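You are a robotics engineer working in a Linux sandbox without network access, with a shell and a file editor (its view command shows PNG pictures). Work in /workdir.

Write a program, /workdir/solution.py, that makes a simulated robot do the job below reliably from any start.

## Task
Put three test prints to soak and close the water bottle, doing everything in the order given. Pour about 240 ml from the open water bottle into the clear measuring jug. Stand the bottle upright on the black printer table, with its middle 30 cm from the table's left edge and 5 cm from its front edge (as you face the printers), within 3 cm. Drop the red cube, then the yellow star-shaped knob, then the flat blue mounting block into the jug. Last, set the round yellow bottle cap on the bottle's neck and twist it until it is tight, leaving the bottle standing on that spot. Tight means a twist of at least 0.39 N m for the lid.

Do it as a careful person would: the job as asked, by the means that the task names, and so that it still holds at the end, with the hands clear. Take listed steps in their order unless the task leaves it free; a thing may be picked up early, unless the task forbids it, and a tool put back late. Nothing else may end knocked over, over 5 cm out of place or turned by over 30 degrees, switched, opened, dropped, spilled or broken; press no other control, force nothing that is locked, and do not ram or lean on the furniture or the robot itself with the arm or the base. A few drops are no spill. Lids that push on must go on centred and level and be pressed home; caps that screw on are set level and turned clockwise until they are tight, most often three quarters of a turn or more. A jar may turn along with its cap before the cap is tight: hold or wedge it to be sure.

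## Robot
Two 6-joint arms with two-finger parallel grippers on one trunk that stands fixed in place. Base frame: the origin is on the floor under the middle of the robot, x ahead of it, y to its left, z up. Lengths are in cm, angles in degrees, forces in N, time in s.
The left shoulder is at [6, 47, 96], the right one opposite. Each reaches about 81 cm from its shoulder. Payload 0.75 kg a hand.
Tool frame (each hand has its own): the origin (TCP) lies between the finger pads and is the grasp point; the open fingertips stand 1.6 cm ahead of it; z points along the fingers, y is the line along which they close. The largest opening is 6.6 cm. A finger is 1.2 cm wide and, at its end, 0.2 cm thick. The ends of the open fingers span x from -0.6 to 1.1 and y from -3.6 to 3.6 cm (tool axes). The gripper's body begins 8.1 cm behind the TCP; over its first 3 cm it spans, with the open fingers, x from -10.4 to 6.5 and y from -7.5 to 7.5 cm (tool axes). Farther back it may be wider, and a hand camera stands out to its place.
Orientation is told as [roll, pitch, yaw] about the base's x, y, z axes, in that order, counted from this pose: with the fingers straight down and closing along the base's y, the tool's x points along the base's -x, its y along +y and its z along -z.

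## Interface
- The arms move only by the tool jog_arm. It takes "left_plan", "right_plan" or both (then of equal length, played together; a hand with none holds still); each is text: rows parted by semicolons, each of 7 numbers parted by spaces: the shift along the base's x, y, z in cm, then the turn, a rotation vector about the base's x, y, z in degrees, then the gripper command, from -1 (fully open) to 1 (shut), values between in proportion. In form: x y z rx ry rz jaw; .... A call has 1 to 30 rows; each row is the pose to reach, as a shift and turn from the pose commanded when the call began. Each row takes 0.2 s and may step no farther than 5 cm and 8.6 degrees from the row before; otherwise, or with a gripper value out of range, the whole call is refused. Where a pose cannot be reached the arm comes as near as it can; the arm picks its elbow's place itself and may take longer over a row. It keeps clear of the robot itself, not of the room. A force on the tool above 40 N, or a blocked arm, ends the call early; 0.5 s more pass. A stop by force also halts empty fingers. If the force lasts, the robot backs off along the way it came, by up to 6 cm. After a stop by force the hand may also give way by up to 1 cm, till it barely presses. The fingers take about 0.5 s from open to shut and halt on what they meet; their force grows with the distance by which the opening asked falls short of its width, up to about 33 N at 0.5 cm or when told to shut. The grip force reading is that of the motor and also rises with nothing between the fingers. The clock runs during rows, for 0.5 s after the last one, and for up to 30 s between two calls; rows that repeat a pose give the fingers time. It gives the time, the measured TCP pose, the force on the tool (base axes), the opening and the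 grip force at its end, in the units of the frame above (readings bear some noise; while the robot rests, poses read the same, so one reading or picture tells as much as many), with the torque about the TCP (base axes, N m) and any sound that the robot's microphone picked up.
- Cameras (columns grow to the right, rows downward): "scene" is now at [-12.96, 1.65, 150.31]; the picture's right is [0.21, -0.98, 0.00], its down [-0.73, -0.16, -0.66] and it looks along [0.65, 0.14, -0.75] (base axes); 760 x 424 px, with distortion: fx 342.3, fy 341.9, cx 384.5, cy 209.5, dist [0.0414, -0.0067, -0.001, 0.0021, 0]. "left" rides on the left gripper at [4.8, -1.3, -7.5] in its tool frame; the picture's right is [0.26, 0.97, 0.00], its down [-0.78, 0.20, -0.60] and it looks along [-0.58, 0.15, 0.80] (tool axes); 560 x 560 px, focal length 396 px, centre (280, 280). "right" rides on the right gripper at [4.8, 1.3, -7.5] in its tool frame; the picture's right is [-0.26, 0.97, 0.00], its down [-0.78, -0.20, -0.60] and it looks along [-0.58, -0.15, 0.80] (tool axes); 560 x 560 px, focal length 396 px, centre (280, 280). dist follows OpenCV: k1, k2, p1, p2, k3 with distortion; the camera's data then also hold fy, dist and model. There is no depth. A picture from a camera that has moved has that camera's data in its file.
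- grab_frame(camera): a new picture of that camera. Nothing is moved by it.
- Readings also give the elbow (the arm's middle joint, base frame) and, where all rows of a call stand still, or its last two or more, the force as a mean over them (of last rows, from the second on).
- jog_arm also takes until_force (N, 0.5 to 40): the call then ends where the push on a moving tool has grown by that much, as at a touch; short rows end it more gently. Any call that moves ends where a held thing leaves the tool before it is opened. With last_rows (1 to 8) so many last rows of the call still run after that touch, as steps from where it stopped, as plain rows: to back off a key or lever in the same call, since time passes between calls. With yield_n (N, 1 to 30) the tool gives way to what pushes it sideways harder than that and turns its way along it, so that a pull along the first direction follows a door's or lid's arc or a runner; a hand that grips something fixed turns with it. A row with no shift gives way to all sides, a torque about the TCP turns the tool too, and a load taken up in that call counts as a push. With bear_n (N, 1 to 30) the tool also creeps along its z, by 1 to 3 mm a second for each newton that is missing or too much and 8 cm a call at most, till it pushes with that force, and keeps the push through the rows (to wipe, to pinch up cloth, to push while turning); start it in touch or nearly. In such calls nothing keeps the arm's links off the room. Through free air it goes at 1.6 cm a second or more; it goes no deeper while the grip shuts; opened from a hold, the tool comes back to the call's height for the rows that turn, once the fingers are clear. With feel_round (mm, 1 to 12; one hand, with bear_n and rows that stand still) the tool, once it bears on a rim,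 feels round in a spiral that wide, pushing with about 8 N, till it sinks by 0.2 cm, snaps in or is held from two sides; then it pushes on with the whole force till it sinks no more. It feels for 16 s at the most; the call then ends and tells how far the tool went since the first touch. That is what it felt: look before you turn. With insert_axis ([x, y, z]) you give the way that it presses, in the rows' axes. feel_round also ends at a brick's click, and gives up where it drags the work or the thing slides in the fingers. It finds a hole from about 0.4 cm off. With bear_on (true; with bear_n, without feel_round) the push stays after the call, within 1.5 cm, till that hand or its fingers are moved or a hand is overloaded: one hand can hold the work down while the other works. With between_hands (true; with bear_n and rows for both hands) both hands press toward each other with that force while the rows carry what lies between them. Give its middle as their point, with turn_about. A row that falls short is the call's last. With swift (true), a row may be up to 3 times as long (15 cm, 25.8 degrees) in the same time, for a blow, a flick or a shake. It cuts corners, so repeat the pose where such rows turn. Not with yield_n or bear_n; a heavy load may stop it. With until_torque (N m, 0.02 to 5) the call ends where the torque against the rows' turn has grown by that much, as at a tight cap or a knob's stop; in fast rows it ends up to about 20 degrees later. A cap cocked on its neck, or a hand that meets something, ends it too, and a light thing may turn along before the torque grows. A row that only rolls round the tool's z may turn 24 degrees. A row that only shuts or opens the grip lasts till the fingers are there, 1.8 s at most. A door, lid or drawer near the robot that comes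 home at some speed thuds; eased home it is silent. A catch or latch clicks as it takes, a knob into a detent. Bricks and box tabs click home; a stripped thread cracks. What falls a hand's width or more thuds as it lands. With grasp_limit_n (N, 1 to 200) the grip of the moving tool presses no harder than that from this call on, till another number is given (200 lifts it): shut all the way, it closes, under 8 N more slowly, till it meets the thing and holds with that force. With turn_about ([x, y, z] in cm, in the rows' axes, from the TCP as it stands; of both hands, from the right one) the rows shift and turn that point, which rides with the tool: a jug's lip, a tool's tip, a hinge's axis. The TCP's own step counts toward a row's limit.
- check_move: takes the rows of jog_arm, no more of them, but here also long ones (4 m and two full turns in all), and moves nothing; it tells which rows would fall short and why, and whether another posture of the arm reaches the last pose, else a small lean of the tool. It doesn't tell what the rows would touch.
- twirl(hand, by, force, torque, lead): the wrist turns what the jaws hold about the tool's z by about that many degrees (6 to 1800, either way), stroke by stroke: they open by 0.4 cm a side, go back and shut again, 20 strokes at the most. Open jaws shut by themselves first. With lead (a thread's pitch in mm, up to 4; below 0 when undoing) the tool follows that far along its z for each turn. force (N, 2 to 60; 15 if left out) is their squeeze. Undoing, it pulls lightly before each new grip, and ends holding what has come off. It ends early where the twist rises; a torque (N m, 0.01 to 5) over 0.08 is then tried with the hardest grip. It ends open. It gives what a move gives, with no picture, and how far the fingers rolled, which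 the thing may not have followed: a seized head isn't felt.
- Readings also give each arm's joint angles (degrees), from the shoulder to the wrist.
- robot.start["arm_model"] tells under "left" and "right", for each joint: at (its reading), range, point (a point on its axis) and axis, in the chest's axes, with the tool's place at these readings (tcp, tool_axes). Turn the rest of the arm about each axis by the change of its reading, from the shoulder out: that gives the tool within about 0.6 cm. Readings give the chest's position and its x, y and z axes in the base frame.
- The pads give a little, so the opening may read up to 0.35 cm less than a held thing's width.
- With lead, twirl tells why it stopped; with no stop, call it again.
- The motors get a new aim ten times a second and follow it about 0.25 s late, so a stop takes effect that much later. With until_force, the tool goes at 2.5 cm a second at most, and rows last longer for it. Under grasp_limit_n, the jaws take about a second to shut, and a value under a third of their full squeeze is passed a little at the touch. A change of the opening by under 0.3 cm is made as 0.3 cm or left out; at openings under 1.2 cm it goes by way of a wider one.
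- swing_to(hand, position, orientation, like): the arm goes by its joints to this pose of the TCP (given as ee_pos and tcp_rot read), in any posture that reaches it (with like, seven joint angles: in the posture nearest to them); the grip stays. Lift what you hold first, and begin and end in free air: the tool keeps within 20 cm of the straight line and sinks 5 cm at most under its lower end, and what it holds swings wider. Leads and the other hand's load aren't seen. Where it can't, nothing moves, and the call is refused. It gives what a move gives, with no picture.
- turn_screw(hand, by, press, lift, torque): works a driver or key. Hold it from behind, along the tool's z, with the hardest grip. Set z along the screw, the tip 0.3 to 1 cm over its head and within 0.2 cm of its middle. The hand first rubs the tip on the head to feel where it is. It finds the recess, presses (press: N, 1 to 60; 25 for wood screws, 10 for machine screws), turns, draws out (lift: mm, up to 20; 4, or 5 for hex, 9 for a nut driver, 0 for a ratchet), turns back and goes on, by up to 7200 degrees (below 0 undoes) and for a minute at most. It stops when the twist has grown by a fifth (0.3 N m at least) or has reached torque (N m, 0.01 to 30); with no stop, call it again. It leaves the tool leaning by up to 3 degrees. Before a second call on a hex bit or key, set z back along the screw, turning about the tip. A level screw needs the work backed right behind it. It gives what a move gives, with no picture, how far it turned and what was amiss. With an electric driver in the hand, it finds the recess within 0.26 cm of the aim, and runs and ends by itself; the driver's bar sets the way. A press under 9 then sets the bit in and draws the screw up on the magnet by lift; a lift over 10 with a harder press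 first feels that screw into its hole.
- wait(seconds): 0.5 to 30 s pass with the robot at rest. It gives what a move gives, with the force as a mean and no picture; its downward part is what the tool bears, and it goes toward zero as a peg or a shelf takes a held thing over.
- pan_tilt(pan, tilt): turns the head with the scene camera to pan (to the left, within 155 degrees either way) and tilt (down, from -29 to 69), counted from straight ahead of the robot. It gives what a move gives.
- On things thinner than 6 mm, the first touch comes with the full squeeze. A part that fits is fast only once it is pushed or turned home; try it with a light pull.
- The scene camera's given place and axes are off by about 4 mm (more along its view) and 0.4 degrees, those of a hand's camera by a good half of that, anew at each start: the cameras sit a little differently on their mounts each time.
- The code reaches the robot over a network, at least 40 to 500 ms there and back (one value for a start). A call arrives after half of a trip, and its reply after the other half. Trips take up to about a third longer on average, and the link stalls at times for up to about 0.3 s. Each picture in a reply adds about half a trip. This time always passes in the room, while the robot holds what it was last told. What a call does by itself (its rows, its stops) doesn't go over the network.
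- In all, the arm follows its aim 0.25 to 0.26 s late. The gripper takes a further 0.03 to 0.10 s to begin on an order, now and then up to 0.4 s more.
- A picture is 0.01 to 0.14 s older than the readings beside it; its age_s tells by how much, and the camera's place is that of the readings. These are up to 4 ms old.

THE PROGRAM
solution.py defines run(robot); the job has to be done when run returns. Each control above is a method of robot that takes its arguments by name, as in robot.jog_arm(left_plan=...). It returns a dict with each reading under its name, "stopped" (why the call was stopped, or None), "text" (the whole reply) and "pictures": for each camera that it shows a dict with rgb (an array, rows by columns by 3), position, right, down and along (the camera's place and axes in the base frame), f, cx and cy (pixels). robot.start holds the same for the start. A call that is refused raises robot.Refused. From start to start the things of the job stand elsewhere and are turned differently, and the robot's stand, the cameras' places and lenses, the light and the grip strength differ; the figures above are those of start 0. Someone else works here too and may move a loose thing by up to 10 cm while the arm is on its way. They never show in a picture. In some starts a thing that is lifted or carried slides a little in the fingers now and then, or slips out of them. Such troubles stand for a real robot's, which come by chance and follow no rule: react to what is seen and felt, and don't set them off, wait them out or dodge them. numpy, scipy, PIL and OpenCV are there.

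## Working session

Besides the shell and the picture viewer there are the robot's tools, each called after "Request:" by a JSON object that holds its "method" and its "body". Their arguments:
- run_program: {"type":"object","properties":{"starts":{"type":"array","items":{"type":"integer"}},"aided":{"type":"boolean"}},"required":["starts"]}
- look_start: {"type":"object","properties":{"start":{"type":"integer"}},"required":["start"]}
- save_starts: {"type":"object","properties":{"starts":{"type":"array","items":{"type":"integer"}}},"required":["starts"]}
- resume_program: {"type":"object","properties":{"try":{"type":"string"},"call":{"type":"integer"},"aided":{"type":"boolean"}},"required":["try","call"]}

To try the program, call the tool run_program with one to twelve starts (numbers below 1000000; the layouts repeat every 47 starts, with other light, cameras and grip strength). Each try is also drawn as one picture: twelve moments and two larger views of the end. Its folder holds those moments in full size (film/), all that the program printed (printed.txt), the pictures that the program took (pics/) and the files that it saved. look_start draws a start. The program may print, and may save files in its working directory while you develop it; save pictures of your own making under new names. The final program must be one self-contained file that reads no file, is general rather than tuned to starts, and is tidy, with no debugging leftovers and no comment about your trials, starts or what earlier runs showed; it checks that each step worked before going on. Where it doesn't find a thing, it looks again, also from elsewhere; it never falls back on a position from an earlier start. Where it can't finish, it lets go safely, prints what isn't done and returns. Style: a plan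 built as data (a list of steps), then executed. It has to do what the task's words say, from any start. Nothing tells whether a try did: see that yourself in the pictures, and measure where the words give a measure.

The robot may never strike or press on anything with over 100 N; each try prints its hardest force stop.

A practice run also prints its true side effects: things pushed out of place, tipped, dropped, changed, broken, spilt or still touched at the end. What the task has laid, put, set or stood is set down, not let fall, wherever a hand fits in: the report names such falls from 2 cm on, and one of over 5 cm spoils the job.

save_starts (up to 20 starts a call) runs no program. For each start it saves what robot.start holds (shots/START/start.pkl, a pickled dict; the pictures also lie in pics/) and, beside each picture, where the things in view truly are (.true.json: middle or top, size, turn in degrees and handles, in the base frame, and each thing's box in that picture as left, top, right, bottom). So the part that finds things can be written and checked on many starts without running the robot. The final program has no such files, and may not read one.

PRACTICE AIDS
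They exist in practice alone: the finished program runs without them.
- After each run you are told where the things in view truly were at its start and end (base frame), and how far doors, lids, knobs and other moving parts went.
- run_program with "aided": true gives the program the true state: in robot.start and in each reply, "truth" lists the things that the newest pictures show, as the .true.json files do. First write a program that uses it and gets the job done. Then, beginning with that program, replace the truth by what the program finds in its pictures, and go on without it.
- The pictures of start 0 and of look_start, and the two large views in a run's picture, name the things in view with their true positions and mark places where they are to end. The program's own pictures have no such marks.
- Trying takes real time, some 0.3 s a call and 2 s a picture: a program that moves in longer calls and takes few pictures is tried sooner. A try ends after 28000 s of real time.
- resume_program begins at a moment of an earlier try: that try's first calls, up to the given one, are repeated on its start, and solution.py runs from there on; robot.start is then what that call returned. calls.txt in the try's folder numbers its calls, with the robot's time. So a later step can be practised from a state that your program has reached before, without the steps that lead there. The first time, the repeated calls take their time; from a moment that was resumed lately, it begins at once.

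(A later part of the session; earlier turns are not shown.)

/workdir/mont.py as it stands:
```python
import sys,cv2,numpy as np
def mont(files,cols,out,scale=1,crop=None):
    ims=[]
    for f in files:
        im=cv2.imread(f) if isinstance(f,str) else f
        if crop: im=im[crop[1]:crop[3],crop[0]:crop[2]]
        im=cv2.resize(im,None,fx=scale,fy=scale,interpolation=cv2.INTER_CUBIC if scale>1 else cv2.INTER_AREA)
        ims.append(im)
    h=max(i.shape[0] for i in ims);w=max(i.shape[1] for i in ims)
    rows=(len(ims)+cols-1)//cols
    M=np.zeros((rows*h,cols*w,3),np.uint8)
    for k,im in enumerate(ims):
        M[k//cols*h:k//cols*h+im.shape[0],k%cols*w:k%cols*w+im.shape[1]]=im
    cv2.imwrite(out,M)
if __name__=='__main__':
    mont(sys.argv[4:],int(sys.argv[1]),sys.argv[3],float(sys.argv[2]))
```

View /workdir/v/a.png

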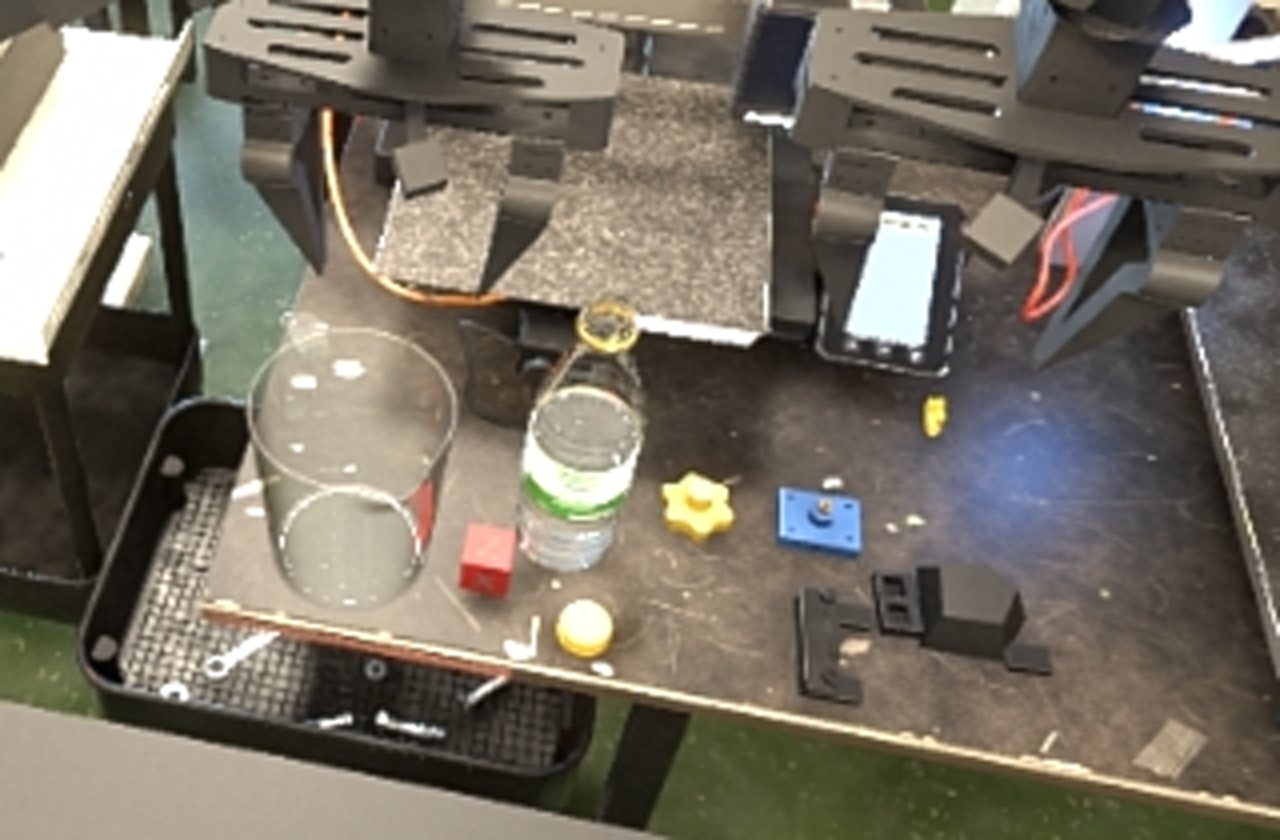

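View /workdir/v/b.png

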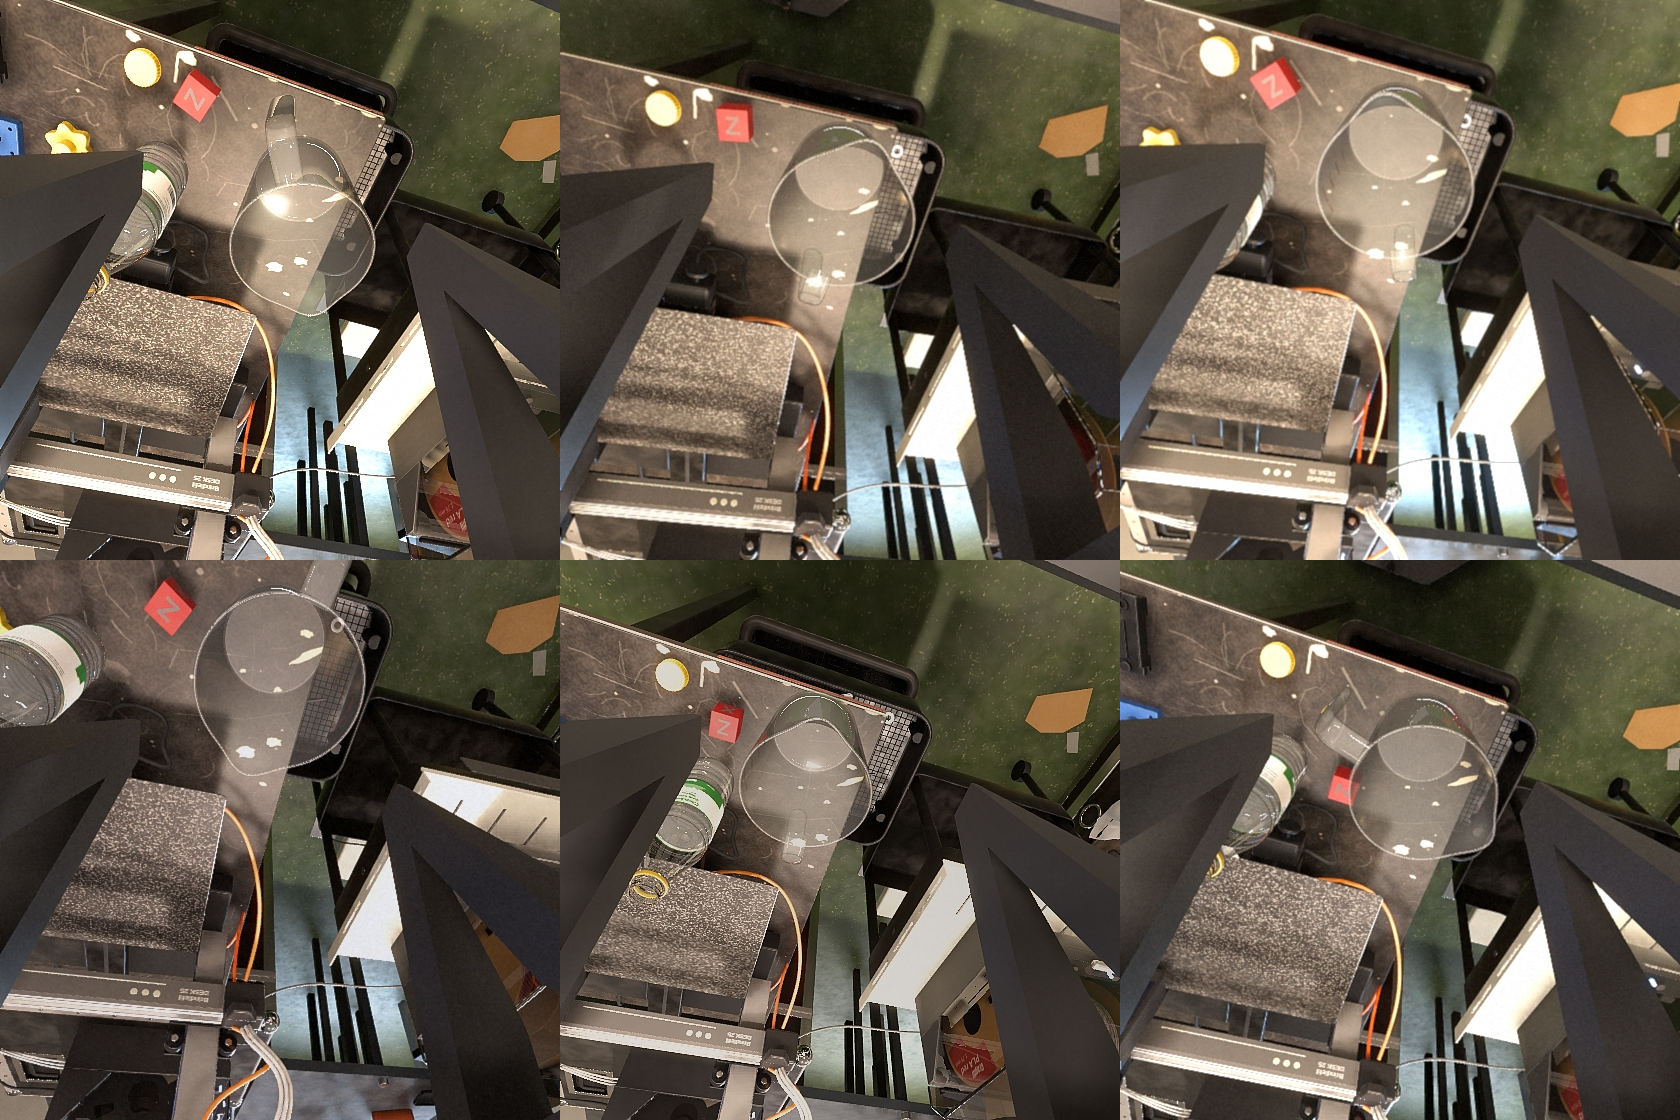

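View /workdir/v/c.png

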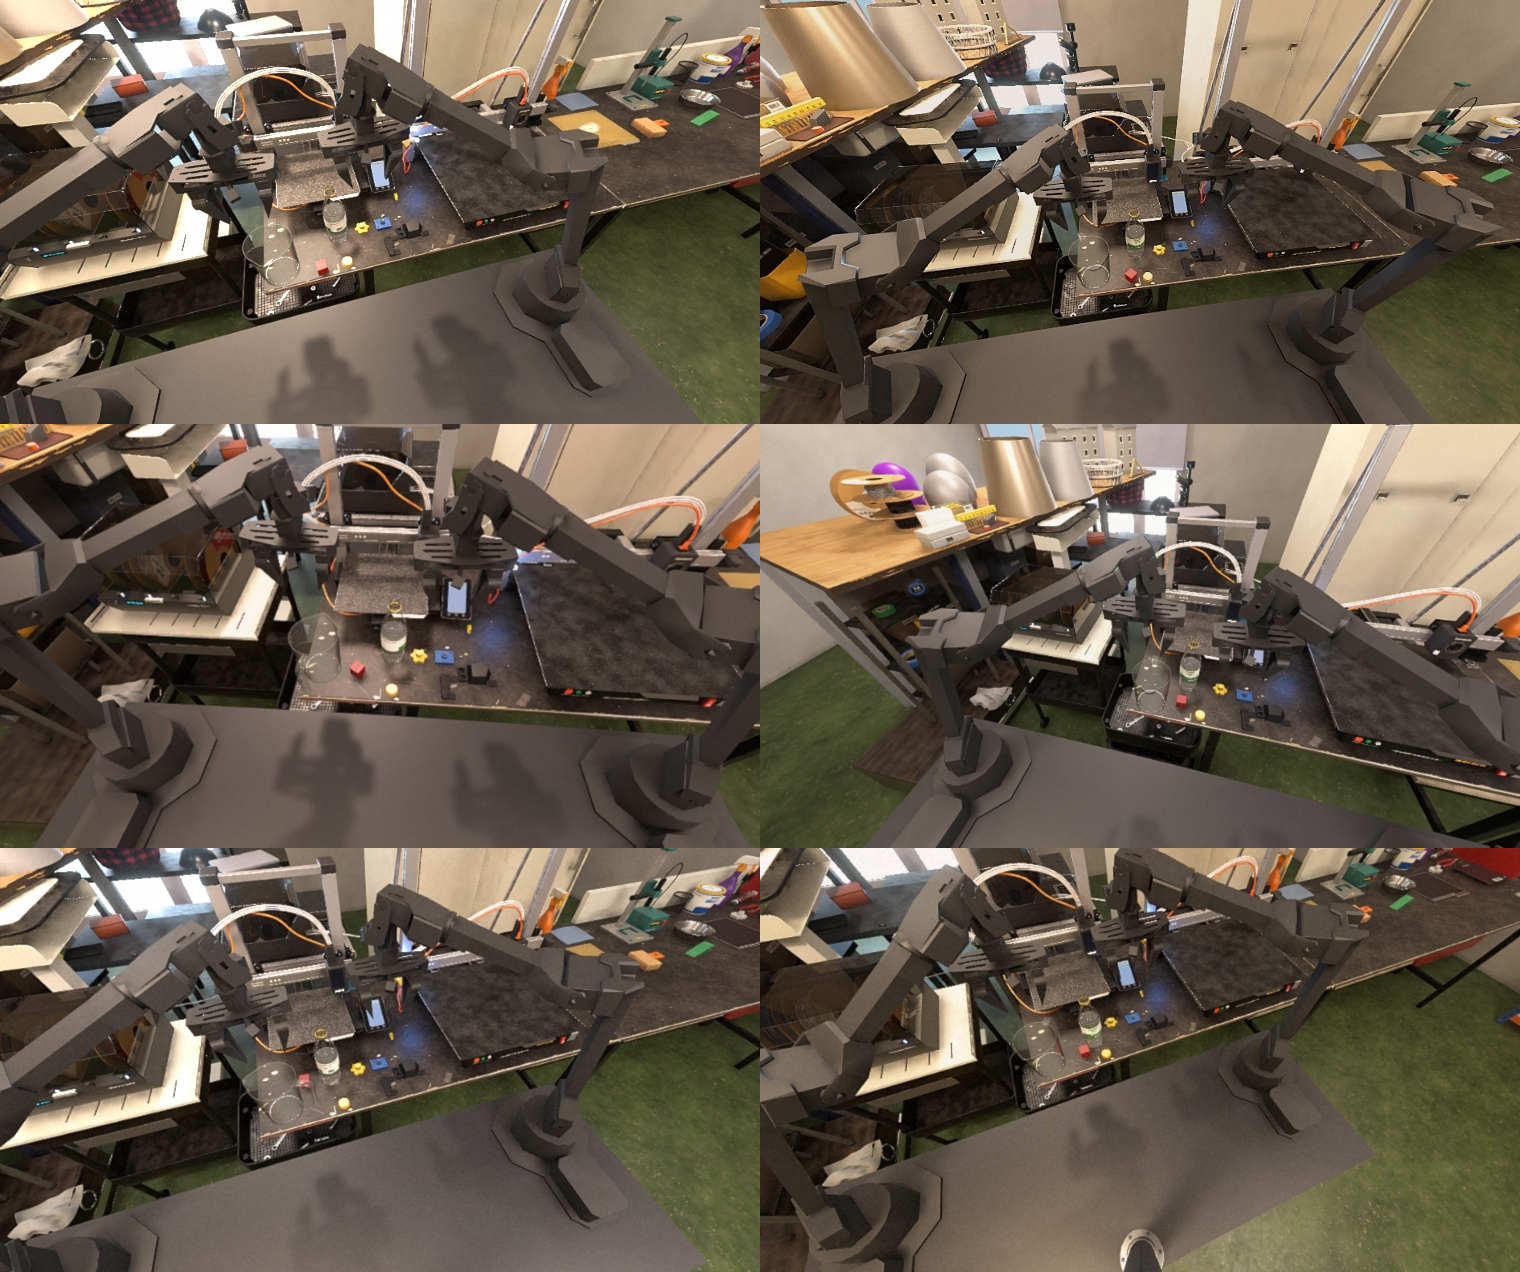

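```bash
cd /workdir; cat > camerr.py <<'E'
import json,glob,pickle,os,numpy as np,cv2
from scipy.optimize import least_squares
from scipy.spatial.transform import Rotation as R
def proj(p,P,Rm=None,t=None):
    Rm=np.array([p['right'],p['down'],p['along']]) if Rm is None else Rm
    t=p['position'] if t is None else t
    c=(np.atleast_2d(P)-t)@Rm.T
    x=c[:,0]/c[:,2];y=c[:,1]/c[:,2]
    if 'dist' in p:
        k1,k2,p1,p2,k3=p['dist'];r2=x*x+y*y;k=1+k1*r2+k2*r2**2+k3*r2**3
        x,y=x*k+2*p1*x*y+p2*(r2+2*x*x),y*k+p1*(r2+2*y*y)+2*p2*x*y
    return np.c_[x*p['f']+p['cx'],y*p.get('fy',p['f'])+p['cy']]
for s in range(0,16):
    d=pickle.load(open(f'shots/{s}/start.pkl','rb'))
    for c in ['scene','left','right']:
        p=d['pictures'][c]
        T=json.load(open(f'shots/{s}/pics/000_{c}.true.json'))['things']
        o=''
        for t in T:
            if 'box' in t and t['name'] in('lid','printed cube','printed knob','printed mount'):
                b=t['box'];uv=np.array([(b[0]+b[2])/2,(b[1]+b[3])/2])
                o+=f" {t['name'][-4:]} {np.round(uv-proj(p,t['centre'])[0],1)}"
        print(s,c,p['f'],p.get('model'),o)
E
python3 camerr.py; cat shots/1/pics/000_left.true.json
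```

```text
0 scene 342.3 radial  cube [0.  2.4] knob [-0.2  4.8] ount [-0.   3.8] lid [0.6 2.6]
0 left 395.7 None  cube [ 7.1 14.1] knob [11.  -6.5] ount [22.1  5.5] lid [ 9.3 17.3]
0 right 395.7 None  cube [ -1.3 -21.3] knob [  2.2 -13.6] ount [ 3.6 -8.4] lid [ -4.4 -16.2]
1 scene 264.1 radial  cube [-0.9  1.3] knob [-1.2  3.3] ount [-1.5  2.6] lid [-0.6  1.8]
1 left 395.7 None  cube [14.9 -3.7] knob [ 11.3 -22.1] ount [ 27.7 -16.8] lid [16.  -8.5]
1 right 395.7 None  cube [-29.9  -8. ] knob [-26.6 -12.7] ount [-25.9 -11.8] lid [-29.2  -9. ]
2 scene 286.4 radial  cube [-0.3  0.3] knob [-0.2  1.7] ount [-0.1  1.2] lid [-0.2  0.5]
2 left 395.7 None  cube [-1.  25.1] lid [ 4.1 30. ]
2 right 395.7 None  cube [2.3 1.1] knob [-7.2 -8.8] ount [ -9.4 -11.7] lid [ 0.8 -4.8]
3 scene 252.9 radial  cube [-0.6 -0.4] knob [-1.   1.4] ount [-0.7  0.6] lid [-0.3 -0.1]
3 left 395.7 None  cube [ 6.7 -3.5] knob [  8.4 -18.4] lid [ 7.5 -3.2]
3 right 395.7 None  cube [0.  7.1] knob [0.4 4.7] ount [1.3 6.5] lid [-0.9  7.3]
4 scene 321.6 radial  cube [-2.6  0.5] knob [-2.8  1.9] ount [-2.2  0.8] lid [-2.9  0.5]
4 left 395.7 None  cube [-12.8 -17.6] knob [  5.6 -23.2]
4 right 395.7 None  cube [-1.5  0.8] knob [-4.6 -9.8] ount [ -5.2 -11.5] lid [ 1.  -5.2]
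5 scene 260.4 radial  cube [1.  1.1] knob [0.8 2.8] ount [0.7 2.2] lid [1.5 1.5]
5 left 395.7 None  cube [22.4 18.8] ount [29.6 -8.2] lid [27.  15.4]
5 right 395.7 None  cube [-31.1  45. ] knob [-30.   16.9] ount [-28.8  11. ] lid [-25.1  33.2]
6 scene 351.4 radial  cube [-2.6  5.2] knob [-3.   6.6] ount [-3.   5.9] lid [-2.6  4.9]
6 left 395.7 None  cube [-17.1  -1.4] knob [-3.7 -7.2] lid [-17.2  -0.7]
6 right 395.7 None  cube [4.8 8.8] knob [7.3 6.1] ount [8.2 7.5] lid [5.2 9.1]
7 scene 261.8 radial  cube [0.9 0.4] knob [0.4 1.6] ount [0.7 1.4] lid [0.8 0.7]
7 left 395.7 None  cube [-18.8   6.5] knob [-21.2  -8.4] lid [-18.8   6.6]
7 right 395.7 None  cube [ 15.2 -21.2] knob [ 11.  -19.7] ount [  9.6 -16.6] lid [ 11.1 -24.9]
8 scene 251.9 radial  cube [-1.  2.] knob [-0.8  2.9] ount [-0.8  2.3] lid [-1.1  2.1]
8 left 395.7 None  cube [-13.2  -2.2] knob [-10.8 -10.5] ount [ 9.6 -1.4] lid [-14.2   1.5]
8 right 395.7 None  cube [-12.5   1.8] knob [-1.6  5.2] ount [1.1 9.6] lid [-11.    6.7]
9 scene 300.9 radial  cube [-1.7  2.3] knob [-0.9  3.3] ount [-1.1  3.5] lid [-1.   2.1]
9 left 395.7 None  knob [-11.9  -7.7]
9 right 395.7 None  cube [-1.9 27.7] knob [2.5 6.9] ount [3.2 8.1] lid [ 1.6 11.6]
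10 scene 264.6 radial  cube [1.5 0.9] knob [1.4 2.4] ount [1.3 1.4] lid [1.  1.4]
10 left 395.7 None  cube [-18.1  19.7] knob [-5.9 20.1] lid [-17.  25.]
10 right 395.7 None  cube [-14.4  36.5] knob [-5.7 25.1] ount [-3.5 25.3] lid [-10.4  37.7]
11 scene 313.8 radial  cube [-0.2  1. ] knob [-0.6  2.8] ount [-0.6  2.8] lid [-0.5  0.9]
11 left 395.7 None  cube [10.1 31.1] knob [ 8.1 18. ] lid [18.8 53.4]
11 right 395.7 None  cube [20.8 -6.4] knob [16.8 -4.5] ount [16.6 -3. ] lid [17.6 -3.7]
12 scene 292.7 radial  cube [0.1 0.6] knob [-0.4  2.2] ount [-0.1  1.5] lid [-0.2  0.7]
12 left 395.7 None  cube [-25.1 -16.1] knob [-3.5 -9.9] lid [-28.7 -16.3]
12 right 395.7 None  cube [-0.6 32.3] knob [-4.6 15.3] ount [-5.1 13.3] lid [-0.  25.1]
13 scene 260.2 radial  cube [0.9 1.2] knob [1.1 2.2] ount [1.2 1.8] lid [0.8 1.3]
13 left 395.7 None  cube [ 1.1 -2.8] lid [ 3.6 -6.2]
13 right 395.7 None  cube [  6.8 -23.3] knob [ -0.4 -18.8] ount [ -2.2 -20.5] lid [  5.6 -16.9]
14 scene 252.2 radial  cube [-0.4  0.6] knob [0.2 2. ] ount [-0.1  1.5] lid [-0.1  0.9]
14 left 395.7 None  cube [ -6.6 -11.7] knob [-11.2 -33.1] ount [ 18.6 -11.1] lid [ -7.3 -13.8]
14 right 395.7 None  cube [ 10.7 -10.7] knob [12.7 -6.6] ount [12.5 -3.3] lid [ 8.5 -6.9]
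15 scene 300.7 radial  cube [ 0.4 -0.5] knob [-0.7  2.1] ount [-0.3  1.3] lid [-0.1  0.3]
15 left 395.7 None  cube [-12.2   4.2] lid [-11.5   3.6]
15 right 395.7 None  cube [-15.3   4.1] knob [-6.4  2.4] ount [-5.1  6.5] lid [-13.7   6.4]
{"time_s": 0.0, "things": [{"name": "water bottle", "centre": [42.6, -1.2, 86.6], "size": [6.4, 6.4, 21.3], "yaw": 82.0, "tilt": 0, "foot_top_z": [76.0, 97.3], "box": [83, 141, 189, 301]}, {"name": "measuring jug", "centre": [37.9, 13.1, 83.2], "size": [17.3, 12.0, 14.5], "yaw": -151.0, "tilt": 0, "foot_top_z": [76.0, 90.5], "handles": [[30.8, 9.2, 84.0]], "box": [229, 94, 376, 316]}, {"name": "printer table", "top": [40.0, 3.0, 76.0], "size": [28.0, 16.0], "yaw": -90.0}, {"name": "printed cube", "centre": [33.5, 1.5, 77.5], "size": [3.0, 3.0, 3.0], "yaw": 159.0, "tilt": 0, "foot_top_z": [76.0, 79.0], "box": [173, 69, 221, 122]}, {"name": "printed knob", "centre": [42.8, -10.5, 77.3], "size": [4.8, 4.3, 2.6], "yaw": 17.0, "tilt": 0, "foot_top_z": [76.0, 78.6], "box": [45, 121, 94, 154]}, {"name": "printed mount", "centre": [44.0, -18.0, 77.0], "size": [5.0, 4.0, 2.0], "yaw": -90.0, "tilt": 0, "foot_top_z": [76.0, 78.0], "box": [0, 115, 25, 155]}, {"name": "lid", "centre": [33.0, -4.0, 76.6], "size": [3.2, 3.2, 1.3], "yaw": -90.0, "tilt": 0, "foot_top_z": [76.0, 77.3], "box": [124, 48, 161, 87]}, {"name": "printed bracket", "centre": [35.1, -18.8, 77.0], "size": [7.2, 4.5, 2.0], "yaw": 2.0, "tilt": 0, "foot_top_z": [76.0, 78.0], "box": [0, 12, 8, 84]}, {"name": "belt tension knob", "centre": [48.7, 1.0, 81.6], "handles": [[48.5, 1.0, 81.6]], "moves": "turns", "axis": [1.0, 0.0, 0.0], "pivot": [49.6, 1.0, 81.6], "now": 150.0, "shut_open": [0.0, 180.0], "box": [151, 237, 172, 256]}, {"name": "blue mount brass insert", "centre": [44.0, -18.0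, 78.3], "moves": "slides", "axis": [0.0, 0.0, -1.0], "now": -0.0, "shut_open": [0.0, 0.6]}, {"name": "printed fan cover", "centre": [39.3, -26.3, 77.3], "size": [9.6, 7.4, 2.7], "yaw": -85.0, "tilt": 0, "foot_top_z": [76.0, 78.7]}, {"name": "data cable", "centre": [51.8, 2.2, 78.5], "corners": [[58.6, -3.3, 79.2], [51.6, 7.0, 81.3], [48.5, 4.2, 76.4], [58.6, -3.3, 79.2]], "top_z": 81.9, "box": [167, 219, 211, 284]}, {"name": "filament scrap", "centre": [47.7, -19.1, 76.2], "size": [1.2, 0.6, 0.5], "yaw": -70.0, "tilt": 0, "foot_top_z": [76.0, 76.5]}, {"name": "filament scrap", "centre": [52.8, -1.9, 76.3], "size": [1.8, 0.8, 0.6], "yaw": -20.0, "tilt": 0, "foot_top_z": [76.0, 76.6]}]}
```

```bash
cd /workdir; cat > lib.py <<'E'
import numpy as np, pickle, cv2
from scipy.spatial.transform import Rotation as Rot
R0=np.diag([-1.,1.,-1.])
def rv(v): return Rot.from_rotvec(np.radians(v)).as_matrix()
def lg(R): return np.degrees(Rot.from_matrix(R).as_rotvec())
def rpy2R(r): return Rot.from_euler('xyz',r,degrees=True).as_matrix()@R0
def R2rpy(R): return Rot.from_matrix(R@R0.T).as_euler('xyz',degrees=True)
def tool(az,dip,roll=0):
    """fingers point to azimuth az, dip below horizontal"""
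    return rv([0,0,az])@rv([0,-(90-dip),0])@R0@rv([0,0,roll])
def pose(r,h): return np.array(r[h+'_ee_pos']),rpy2R(r[h+'_tcp_rot'])
class Arm:
    def __init__(s,start,h):
        m=start['arm_model'][h]; s.h=h
        idx=[0,1,3,4,5,6]; s.idx=idx
        c=np.array([0,0,96.])
        s.q0=np.array(m['at'])[idx]; s.rng=np.array(m['range'])[idx]
        s.P=np.array(m['point'])[idx]+c; s.A=np.array(m['axis'])[idx]; s.A/=np.linalg.norm(s.A,axis=1)[:,None]
        s.p0=np.array(m['tcp'])+c; s.R0=Rot.from_matrix(np.array(m['tool_axes']).T).as_matrix()
    def chain(s,q):
        R=np.eye(3);t=np.zeros(3);Ps=[];As=[]
        for i in range(6):
            Ps.append(R@s.P[i]+t);As.append(R@s.A[i])
            Ri=rv(s.A[i]*(q[i]-s.q0[i]))
            t=R@(s.P[i]-Ri@s.P[i])+t;R=R@Ri
        return R@s.p0+t,R@s.R0,np.array(Ps),np.array(As)
    def fk(s,q): return s.chain(q)[:2]
    def ik(s,p,R,q,n=60):
        q=np.array(q,float)
        for _ in range(n):
            pp,RR,Ps,As=s.chain(q)
            e=np.r_[p-pp,np.radians(lg(R@RR.T))*20]
            if np.abs(e).max()<1e-3:break
            J=np.r_[np.cross(As,pp-Ps).T,As.T*20]
            dq=np.degrees(np.linalg.solve(J.T@J+.5*np.eye(6),J.T@e))
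            dq*=min(1,15/np.abs(dq).max())
            q=np.clip(q+dq,s.rng[:,0],s.rng[:,1])
        return q,np.linalg.norm(e)
def proj(p,P,Rm=None,t=None):
    Rm=np.array([p['right'],p['down'],p['along']]) if Rm is None else Rm
    t=p['position'] if t is None else t
    c=(np.atleast_2d(P)-t)@Rm.T
    x=c[:,0]/c[:,2];y=c[:,1]/c[:,2]
    if 'dist' in p:
        k1,k2,p1,p2,k3=p['dist'];r2=x*x+y*y;k=1+k1*r2+k2*r2**2+k3*r2**3
        x,y=x*k+2*p1*x*y+p2*(r2+2*x*x),y*k+p1*(r2+2*y*y)+2*p2*x*y
    return np.c_[x*p['f']+p['cx'],y*p.get('fy',p['f'])+p['cy']]
class Dev:
    def __init__(s,robot):
        s.r=robot;s.last=robot.start;s.log=[('start',{},robot.start)]
        s.cmd={h:pose(robot.start,h) for h in('left','right')}
        s.jaw={h:(-1 if robot.start[h+'_width']>6.5 else 1) for h in('left','right')}
    def call(s,name,**k):
        r=getattr(s.r,name)(**k);s.log.append((name,k,r))
        if 'left_ee_pos' in r:s.last=r
        if r.get('stopped'):print('STOP',name,r['stopped'])
        return r
    def move(s,h,p=None,R=None,jaw=None,step=3.,turn=7.,hold=0,**k):
        p0,R0_=s.cmd[h];p=p0 if p is None else np.array(p,float);R=R0_ if R is None else R
        if jaw is not None:s.jaw[h]=jaw
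        while True:
            p0,R0_=s.cmd[h]
            d=p-p0;w=lg(R@R0_.T)
            n=max(1,int(np.ceil(max(np.linalg.norm(d)/step,np.linalg.norm(w)/turn))))
            m=min(n,30-hold)
            rows=[np.r_[d*i/n,w*i/n,s.jaw[h]] for i in list(range(1,m+1))+[m]*hold]
            r=s.call('jog_arm',**{h+'_plan':';'.join(' '.join(f'{x:.3f}' for x in row) for row in rows)},**k)
            if r['stopped']:
                s.cmd[h]=pose(r,h);return r
            s.cmd[h]=(p0+d*m/n,rv(w*m/n)@R0_)
            if m==n:return r
    def save(s):
        pickle.dump(s.log,open('log.pkl','wb'))
E
cat > solution.py <<'E'
import sys,os
sys.path.insert(0,'/workdir')
from lib import *
def run(robot):
    print(os.getcwd(), [a for a in dir(robot) if not a.startswith('_')])
    D=Dev(robot)
    r=D.call('pan_tilt',pan=0,tilt=55); print(r.keys(), r['pictures'].keys()); print(r['text'])
    r=D.move('left',[25,30,112]); print(r['pictures'].keys()); print(r['text'])
    r=D.call('grab_frame',camera='scene'); print(r.keys(),r['text'])
    print(r.get('truth'))
    for p,az,dip in [([30,-12,104],0,90),([30,-12,104],30,90),([34,-16,96],30,90),([34,-16,96],-30,90),([36,-20,90],0,90),([34,-16,100],60,90),([30,-10,104],90,90),([30,-16,104],45,110),([30,-16,104],45,70),([28,-16,104],45,50)]:
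        r=D.move('right',p,tool(az,dip))
        print(p,az,dip,r['time_s'],r['right_ee_pos'],np.round(lg(pose(r,'right')[1]@tool(az,dip).T),1),r['right_joint angles'],r['right_contact_force'],list(r['pictures']))
        D.call('grab_frame',camera='right')
    r=D.call('check_move',right_plan='0 0 0 0 0 0 -1;60 0 0 0 0 0 -1');print(r['text'])
    D.save()
E
```

```text
(no output)
```

Request:
{"method": "run_program", "body": {"starts": [0], "aided": true}}

```text
start 0: the program ran to its end; ended at 23 s after 24 calls; force stops 0; side effects: none; picture: runs/005_start0/film.png
truly, at the start (base frame, cm): water bottle middle [40.0, -2.0, 86.6], turned -90.0 degrees; measuring jug middle [37.3, 12.2, 83.2], turned 34.0 degrees; printer table top [40.0, 3.0, 76.0], turned -90.0 degrees; printed cube middle [36.0, 2.5, 77.5], turned -90.0 degrees; printed knob middle [43.6, -10.3, 77.3], turned -49.0 degrees; printed mount middle [44.0, -18.0, 77.0], turned -90.0 degrees; lid middle [33.0, -4.0, 76.6], turned -90.0 degrees; belt tension knob middle [48.7, 1.0, 81.6], turned to 150.0 degrees (shut 0.0, open 180.0); printed bracket middle [35.1, -18.8, 77.0], turned 2.0 degrees; data cable middle [51.8, 2.2, 78.5]; blue mount brass insert middle [44.0, -18.0, 78.3], slid to -0.0 (shut 0.0, open 0.6); printed fan cover middle [39.3, -26.3, 77.3], turned -85.0 degrees; filament scrap middle [52.8, -2.0, 76.3], turned -20.0 degrees; filament scrap middle [47.7, -19.1, 76.2], turned -70.0 degrees
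truly, at the end (base frame, cm): water bottle middle [40.0, -2.0, 86.6], turned -90.0 degrees; measuring jug middle [37.3, 12.2, 83.2], turned 34.0 degrees; printer table top [40.0, 3.0, 76.0], turned -90.0 degrees; printed cube middle [36.0, 2.5, 77.5], turned -90.0 degrees; printed knob middle [43.6, -10.3, 77.3], turned -49.0 degrees; printed mount middle [44.0, -18.0, 77.0], turned -90.0 degrees; printed bracket middle [35.1, -18.8, 77.0], turned 2.0 degrees; lid middle [33.0, -4.0, 76.6], turned -90.0 degrees; printed fan cover middle [39.3, -26.3, 77.3], turned -85.0 degrees; filament scrap middle [47.7, -19.1, 76.2], turned -70.0 degrees; belt tension knob middle [48.7, 1.0, 81.6], turned to 150.0 degrees (shut 0.0, open 180.0); large printer print key middle [32.9, -46.0, 81.1], slid to -0.0 (shut 0.0, open 0.2); small printer print key middle [57.5, -19.7, 79.6], slid to -0.0 (shut 0.0, open 0.2); data cable middle [51.8, 2.2, 78.5]; filament scrap middle [52.8, -2.0, 76.3], turned -20.0 degrees; small build plate middle [63.9, 0.2, 85.4], turned -90.0 degrees
truly, parts that move: belt tension knob turns from 0 (shut) to 180 (open) degrees: 150 at the start, 150 to 150 on the way, 150 at the end; blue mount brass insert slides from 0 (shut) to 6 (open) mm: -0 at the start, -0 to -0 on the way, -0 at the end; small printer print key slides from 0 (shut) to 2 (open) mm: -0 at the start, -0 to -0 on the way, -0 at the end; small printer heat key slides from 0 (shut) to 2 (open) mm: -0 at the start, -0 to -0 on the way, -0 at the end; small printer park key slides from 0 (shut) to 2 (open) mm: -0 at the start, -0 to -0 on the way, -0 at the end; large printer print key slides from 0 (shut) to 2 (open) mm: -0 at the start, -0 to -0 on the way, -0 at the end
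-49.0, 'tilt': 0, 'foot_top_z': [76.0, 78.6]}, {'name': 'printed mount', 'centre': [44.0, -18.0, 77.0], 'size': [5.0, 4.0, 2.0], 'yaw': -90.0, 'tilt': 0, 'foot_top_z': [76.0, 78.0]}, {'name': 'lid', 'centre': [33.0, -4.0, 76.6], 'size': [3.2, 3.2, 1.3], 'yaw': -90.0, 'tilt': 0, 'foot_top_z': [76.0, 77.3]}, {'name': 'printed bracket', 'centre': [35.1, -18.8, 77.0], 'size': [7.2, 4.5, 2.0], 'yaw': 2.0, 'tilt': 0, 'foot_top_z': [76.0, 78.0]}, {'name': 'blue mount brass insert', 'centre': [44.0, -18.0, 78.3], 'moves': 'slides', 'axis': [0.0, 0.0, -1.0], 'now': -0.0, 'shut_open': [0.0, 0.6]}, {'name': 'printed fan cover', 'centre': [39.3, -26.3, 77.3], 'size': [9.6, 7.4, 2.7], 'yaw': -85.0, 'tilt': 0, 'foot_top_z': [76.0, 78.7]}, {'name': 'belt tension knob', 'centre': [48.7, 1.0, 81.6], 'handles': [[48.5, 1.0, 81.6]], 'moves': 'turns', 'axis': [1.0, 0.0, 0.0], 'pivot': [49.6, 1.0, 81.6], 'now': 150.0, 'shut_open': [0.0, 180.0]}, {'name': 'filament scrap', 'centre': [47.7, -19.1, 76.2], 'size': [1.2, 0.6, 0.5], 'yaw': -70.0, 'tilt': 0, 'foot_top_z': [76.0, 76.5]}]
[30, -12, 104] 0 90 5.1 [29.78, -12.12, 104.65] [ 0.6 -0.2  0.1] [55.6, 11.9, 0.0, 77.2, 0.2, 90.3, 55.4] [0.2, 1.8, 6.7] []
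[30, -12, 104] 30 90 6.9 [29.82, -12.15, 104.31] [ 0.7  0.3 -0.2] [55.4, 12.0, 0.0, 77.6, 0.6, 90.0, 25.5] [1.5, 4.8, 6.8] []
[34, -16, 96] 30 90 8.5 [33.71, -16.18, 96.7] [ 0.9 -0.   0. ] [47.8, 12.2, 0.0, 92.1, 0.6, 75.1, 17.6] [1.7, 1.7, 5.9] []
[34, -16, 96] -30 90 11.1 [33.87, -16.36, 96.37] [ 0.2 -0.6  0.3] [47.8, 12.4, 0.0, 92.5, -0.3, 74.6, 77.6] [-3.2, -3.6, 1.7] []
[36, -20, 90] 0 90 12.9 [35.81, -20.22, 90.67] [ 0.5 -0.3 -0.1] [41.8, 13.7, 0.0, 102.1, 0.2, 63.7, 41.8] [1.8, 1.8, 6.7] []
[34, -16, 100] 60 90 15.5 [33.97, -16.44, 98.72] [-0.8  2.3 -0.4] [47.0, 13.2, 0.0, 86.7, 1.2, 82.4, -12.8] [0.1, -0.8, -8.0] []
[30, -10, 104] 90 90 17.3 [29.84, -10.4, 104.14] [-0.2  1.3 -0.6] [56.5, 16.0, 0.0, 72.2, 0.9, 92.7, -32.9] [-7.8, -14.3, -7.7] []
[30, -16, 104] 45 110 19.7 [29.84, -16.16, 104.3] [0.7 0.2 0.1] [51.0, 19.5, 0.0, 69.0, 2.8, 111.0, 6.4] [-6.8, -7.8, -3.0] []
[30, -16, 104] 45 70 21.7 [30.02, -16.11, 103.48] [-0.7  1.7  0.5] [53.0, -5.3, 0.0, 102.9, -2.0, 64.2, 8.1] [9.1, 11.1, 3.7] []
[28, -16, 104] 45 50 23.1 [27.96, -16.14, 103.65] [-0.8  1.3  0.2] [58.8, -17.8, 0.0, 121.5, -12.8, 39.3, 20.9] [7.7, 9.5, 3.7] []
right hand would fall short: row 2 (row 2: the arm is stretched; short by 21.4 cm and 0.0 degrees; no clear posture reaches the last pose from here)
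```

```bash
cd /workdir; ls runs/005_start0 runs/005_start0/pics | head -70 | tr '\n' ' '; cut -c1-400 runs/005_start0/printed.txt | head -60; cat runs/005_start0/calls.txt | cut -c1-150 | head -8
python3 -c "
from mont import *
import glob
mont(sorted(glob.glob('runs/005_start0/pics/*right.png'))[1:10],3,'v/b.png',1)"
```

```text
runs/005_start0: calls.txt film film.png log.pkl pics printed.txt solution.py  runs/005_start0/pics: 000_left.json 000_left.png 000_right.json 000_right.png 000_scene.json 000_scene.png 003_scene.json 003_scene.png 005_right.json 005_right.png 007_right.json 007_right.png 009_right.json 009_right.png 012_right.json 012_right.png 014_right.json 014_right.png 017_right.json 017_right.png 019_right.json 019_right.png 021_right.json 021_right.png 024_right.json 024_right.png 026_right.json 026_right.png /workdir/runs/005_start0 ['Refused', 'start']
dict_keys(['stopped', 'text', 'time_s', 'left_ee_pos', 'left_tcp_rot', 'left_contact_force', 'left_wrist_torque', 'left_width', 'left_finger_force', 'left_joint angles', 'left_elbow', 'right_ee_pos', 'right_tcp_rot', 'right_contact_force', 'right_wrist_torque', 'right_width', 'right_finger_force', 'right_joint angles', 'right_elbow', 'chest position', 'chest axes', 'head pan, tilt', 'truth', 'pict
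time_s: 1.2
left_ee_pos: [28.13, 7.48, 111.08]
left_tcp_rot: [0.7, 0.2, 0.0]
left_contact_force: [-1.2, 3.8, -2.5]
left_wrist_torque: [-0.26, -0.04, -0.06]
left_width: 6.6
left_finger_force: 0.0
left_joint angles: [60.8, 22.9, 0.0, 48.3, -0.1, 109.6, 60.7]
left_elbow: [14.4, 32.0, 121.32]
right_ee_pos: [25.82, -13.19, 114.56]
right_tcp_rot: [-0.4, 0.3, 0.1]
right_contact_force: [0.9, 2.4, 3.2]
right_wrist_torque: [-0.04, -0.09, -0.03]
right_width: 6.6
right_finger_force: 0.1
right_joint angles: [59.6, 10.0, 0.0, 60.4, 0.1, 110.1, 59.5]
right_elbow: [11.61, -37.4, 124.49]
chest position: [0.01, -0.01, 96.0]
chest axes: [[1.0, 0.0, 0.0], [0.0, 1.0, 0.0], [0.0, 0.0, 1.0]]
head pan, tilt: [0.1, 54.9]
dict_keys([])
time_s: 3.5
left_ee_pos: [25.28, 29.8, 112.44]
left_tcp_rot: [0.2, 0.2, -0.1]
left_contact_force: [7.9, -8.4, 5.7]
left_wrist_torque: [-0.26, -0.44, 0.03]
left_width: 6.6
left_finger_force: 0.1
left_joint angles: [41.8, -17.7, 0.0, 96.1, 0.0, 101.9, 41.6]
left_elbow: [3.4, 49.28, 126.39]
right_ee_pos: [25.83, -13.2, 114.55]
right_tcp_rot: [-0.4, 0.3, 0.1]
right_contact_force: [0.3, 2.7, 1.5]
right_wrist_torque: [-0.08, -0.06, -0.06]
right_width: 6.6
right_finger_force: 0.0
right_joint angles: [59.6, 10.0, 0.0, 60.5, 0.1, 110.1, 59.5]
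right_elbow: [11.61, -37.4, 124.49]
left joints allow a turn about the tool's z of: [210.0, -130.0]
chest position: [0.01, -0.01, 96.0]
chest axes: [[1.0, 0.0, 0.0], [0.0, 1.0, 0.0], [0.0, 0.0, 1.0]]
head pan, tilt: [0.1, 54.9]
dict_keys(['stopped', 'text', 'taken', 'truth', 'pictures']) taken
[{'name': 'water bottle', 'centre': [40.0, -2.0, 86.6], 'size': [6.4, 6.4, 21.3], 'yaw': -90.0, 'tilt': 0, 'foot_top_z': [76.0, 97.3]}, {'name': 'measuring jug', 'centre': [37.3, 12.2, 83.2], 'size': [17.3, 12.0, 14.5], 'yaw': 34.0, 'tilt': 0, 'foot_top_z': [76.0, 90.5], 'handles': [[43.9, 16.7, 84.0]]}, {'name': 'printer table', 'top': [40.0, 3.0, 76.0], 'size': [28.0, 16.0], 'yaw': -90.0}, {'nam
[30, -12, 104] 0 90 5.1 [29.78, -12.12, 104.65] [ 0.6 -0.2  0.1] [55.6, 11.9, 0.0, 77.2, 0.2, 90.3, 55.4] [0.2, 1.8, 6.7] []
[30, -12, 104] 30 90 6.9 [29.82, -12.15, 104.31] [ 0.7  0.3 -0.2] [55.4, 12.0, 0.0, 77.6, 0.6, 90.0, 25.5] [1.5, 4.8, 6.8] []
[34, -16, 96] 30 90 8.5 [33.71, -16.18, 96.7] [ 0.9 -0.   0. ] [47.8, 12.2, 0.0, 92.1, 0.6, 75.1, 17.6] [1.7, 1.7, 5.9] []
[34, -16, 96] -30 90 11.1 [33.87, -16.36, 96.37] [ 0.2 -0.6  0.3] [47.8, 12.4, 0.0, 92.5, -0.3, 74.6, 77.6] [-3.2, -3.6, 1.7] []
[36, -20, 90] 0 90 12.9 [35.81, -20.22, 90.67] [ 0.5 -0.3 -0.1] [41.8, 13.7, 0.0, 102.1, 0.2, 63.7, 41.8] [1.8, 1.8, 6.7] []
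[34, -16, 100] 60 90 15.5 [33.97, -16.44, 98.72] [-0.8  2.3 -0.4] [47.0, 13.2, 0.0, 86.7, 1.2, 82.4, -12.8] [0.1, -0.8, -8.0] []
[30, -10, 104] 90 90 17.3 [29.84, -10.4, 104.14] [-0.2  1.3 -0.6] [56.5, 16.0, 0.0, 72.2, 0.9, 92.7, -32.9] [-7.8, -14.3, -7.7] []
[30, -16, 104] 45 110 19.7 [29.84, -16.16, 104.3] [0.7 0.2 0.1] [51.0, 19.5, 0.0, 69.0, 2.8, 111.0, 6.4] [-6.8, -7.8, -3.0] []
[30, -16, 104] 45 70 21.7 [30.02, -16.11, 103.48] [-0.7  1.7  0.5] [53.0, -5.3, 0.0, 102.9, -2.0, 64.2, 8.1] [9.1, 11.1, 3.7] []
[28, -16, 104] 45 50 23.1 [27.96, -16.14, 103.65] [-0.8  1.3  0.2] [58.8, -17.8, 0.0, 121.5, -12.8, 39.3, 20.9] [7.7, 9.5, 3.7] []
right hand would fall short: row 2 (row 2: the arm is stretched; short by 21.4 cm and 0.0 degrees; no clear posture reaches the last pose from here)
1 1.2 s pan_tilt
2 3.5 s jog_arm
3 3.6 s grab_frame
4 5.1 s jog_arm
5 5.2 s grab_frame
6 6.9 s jog_arm
7 7.0 s grab_frame
8 8.5 s jog_arm
```

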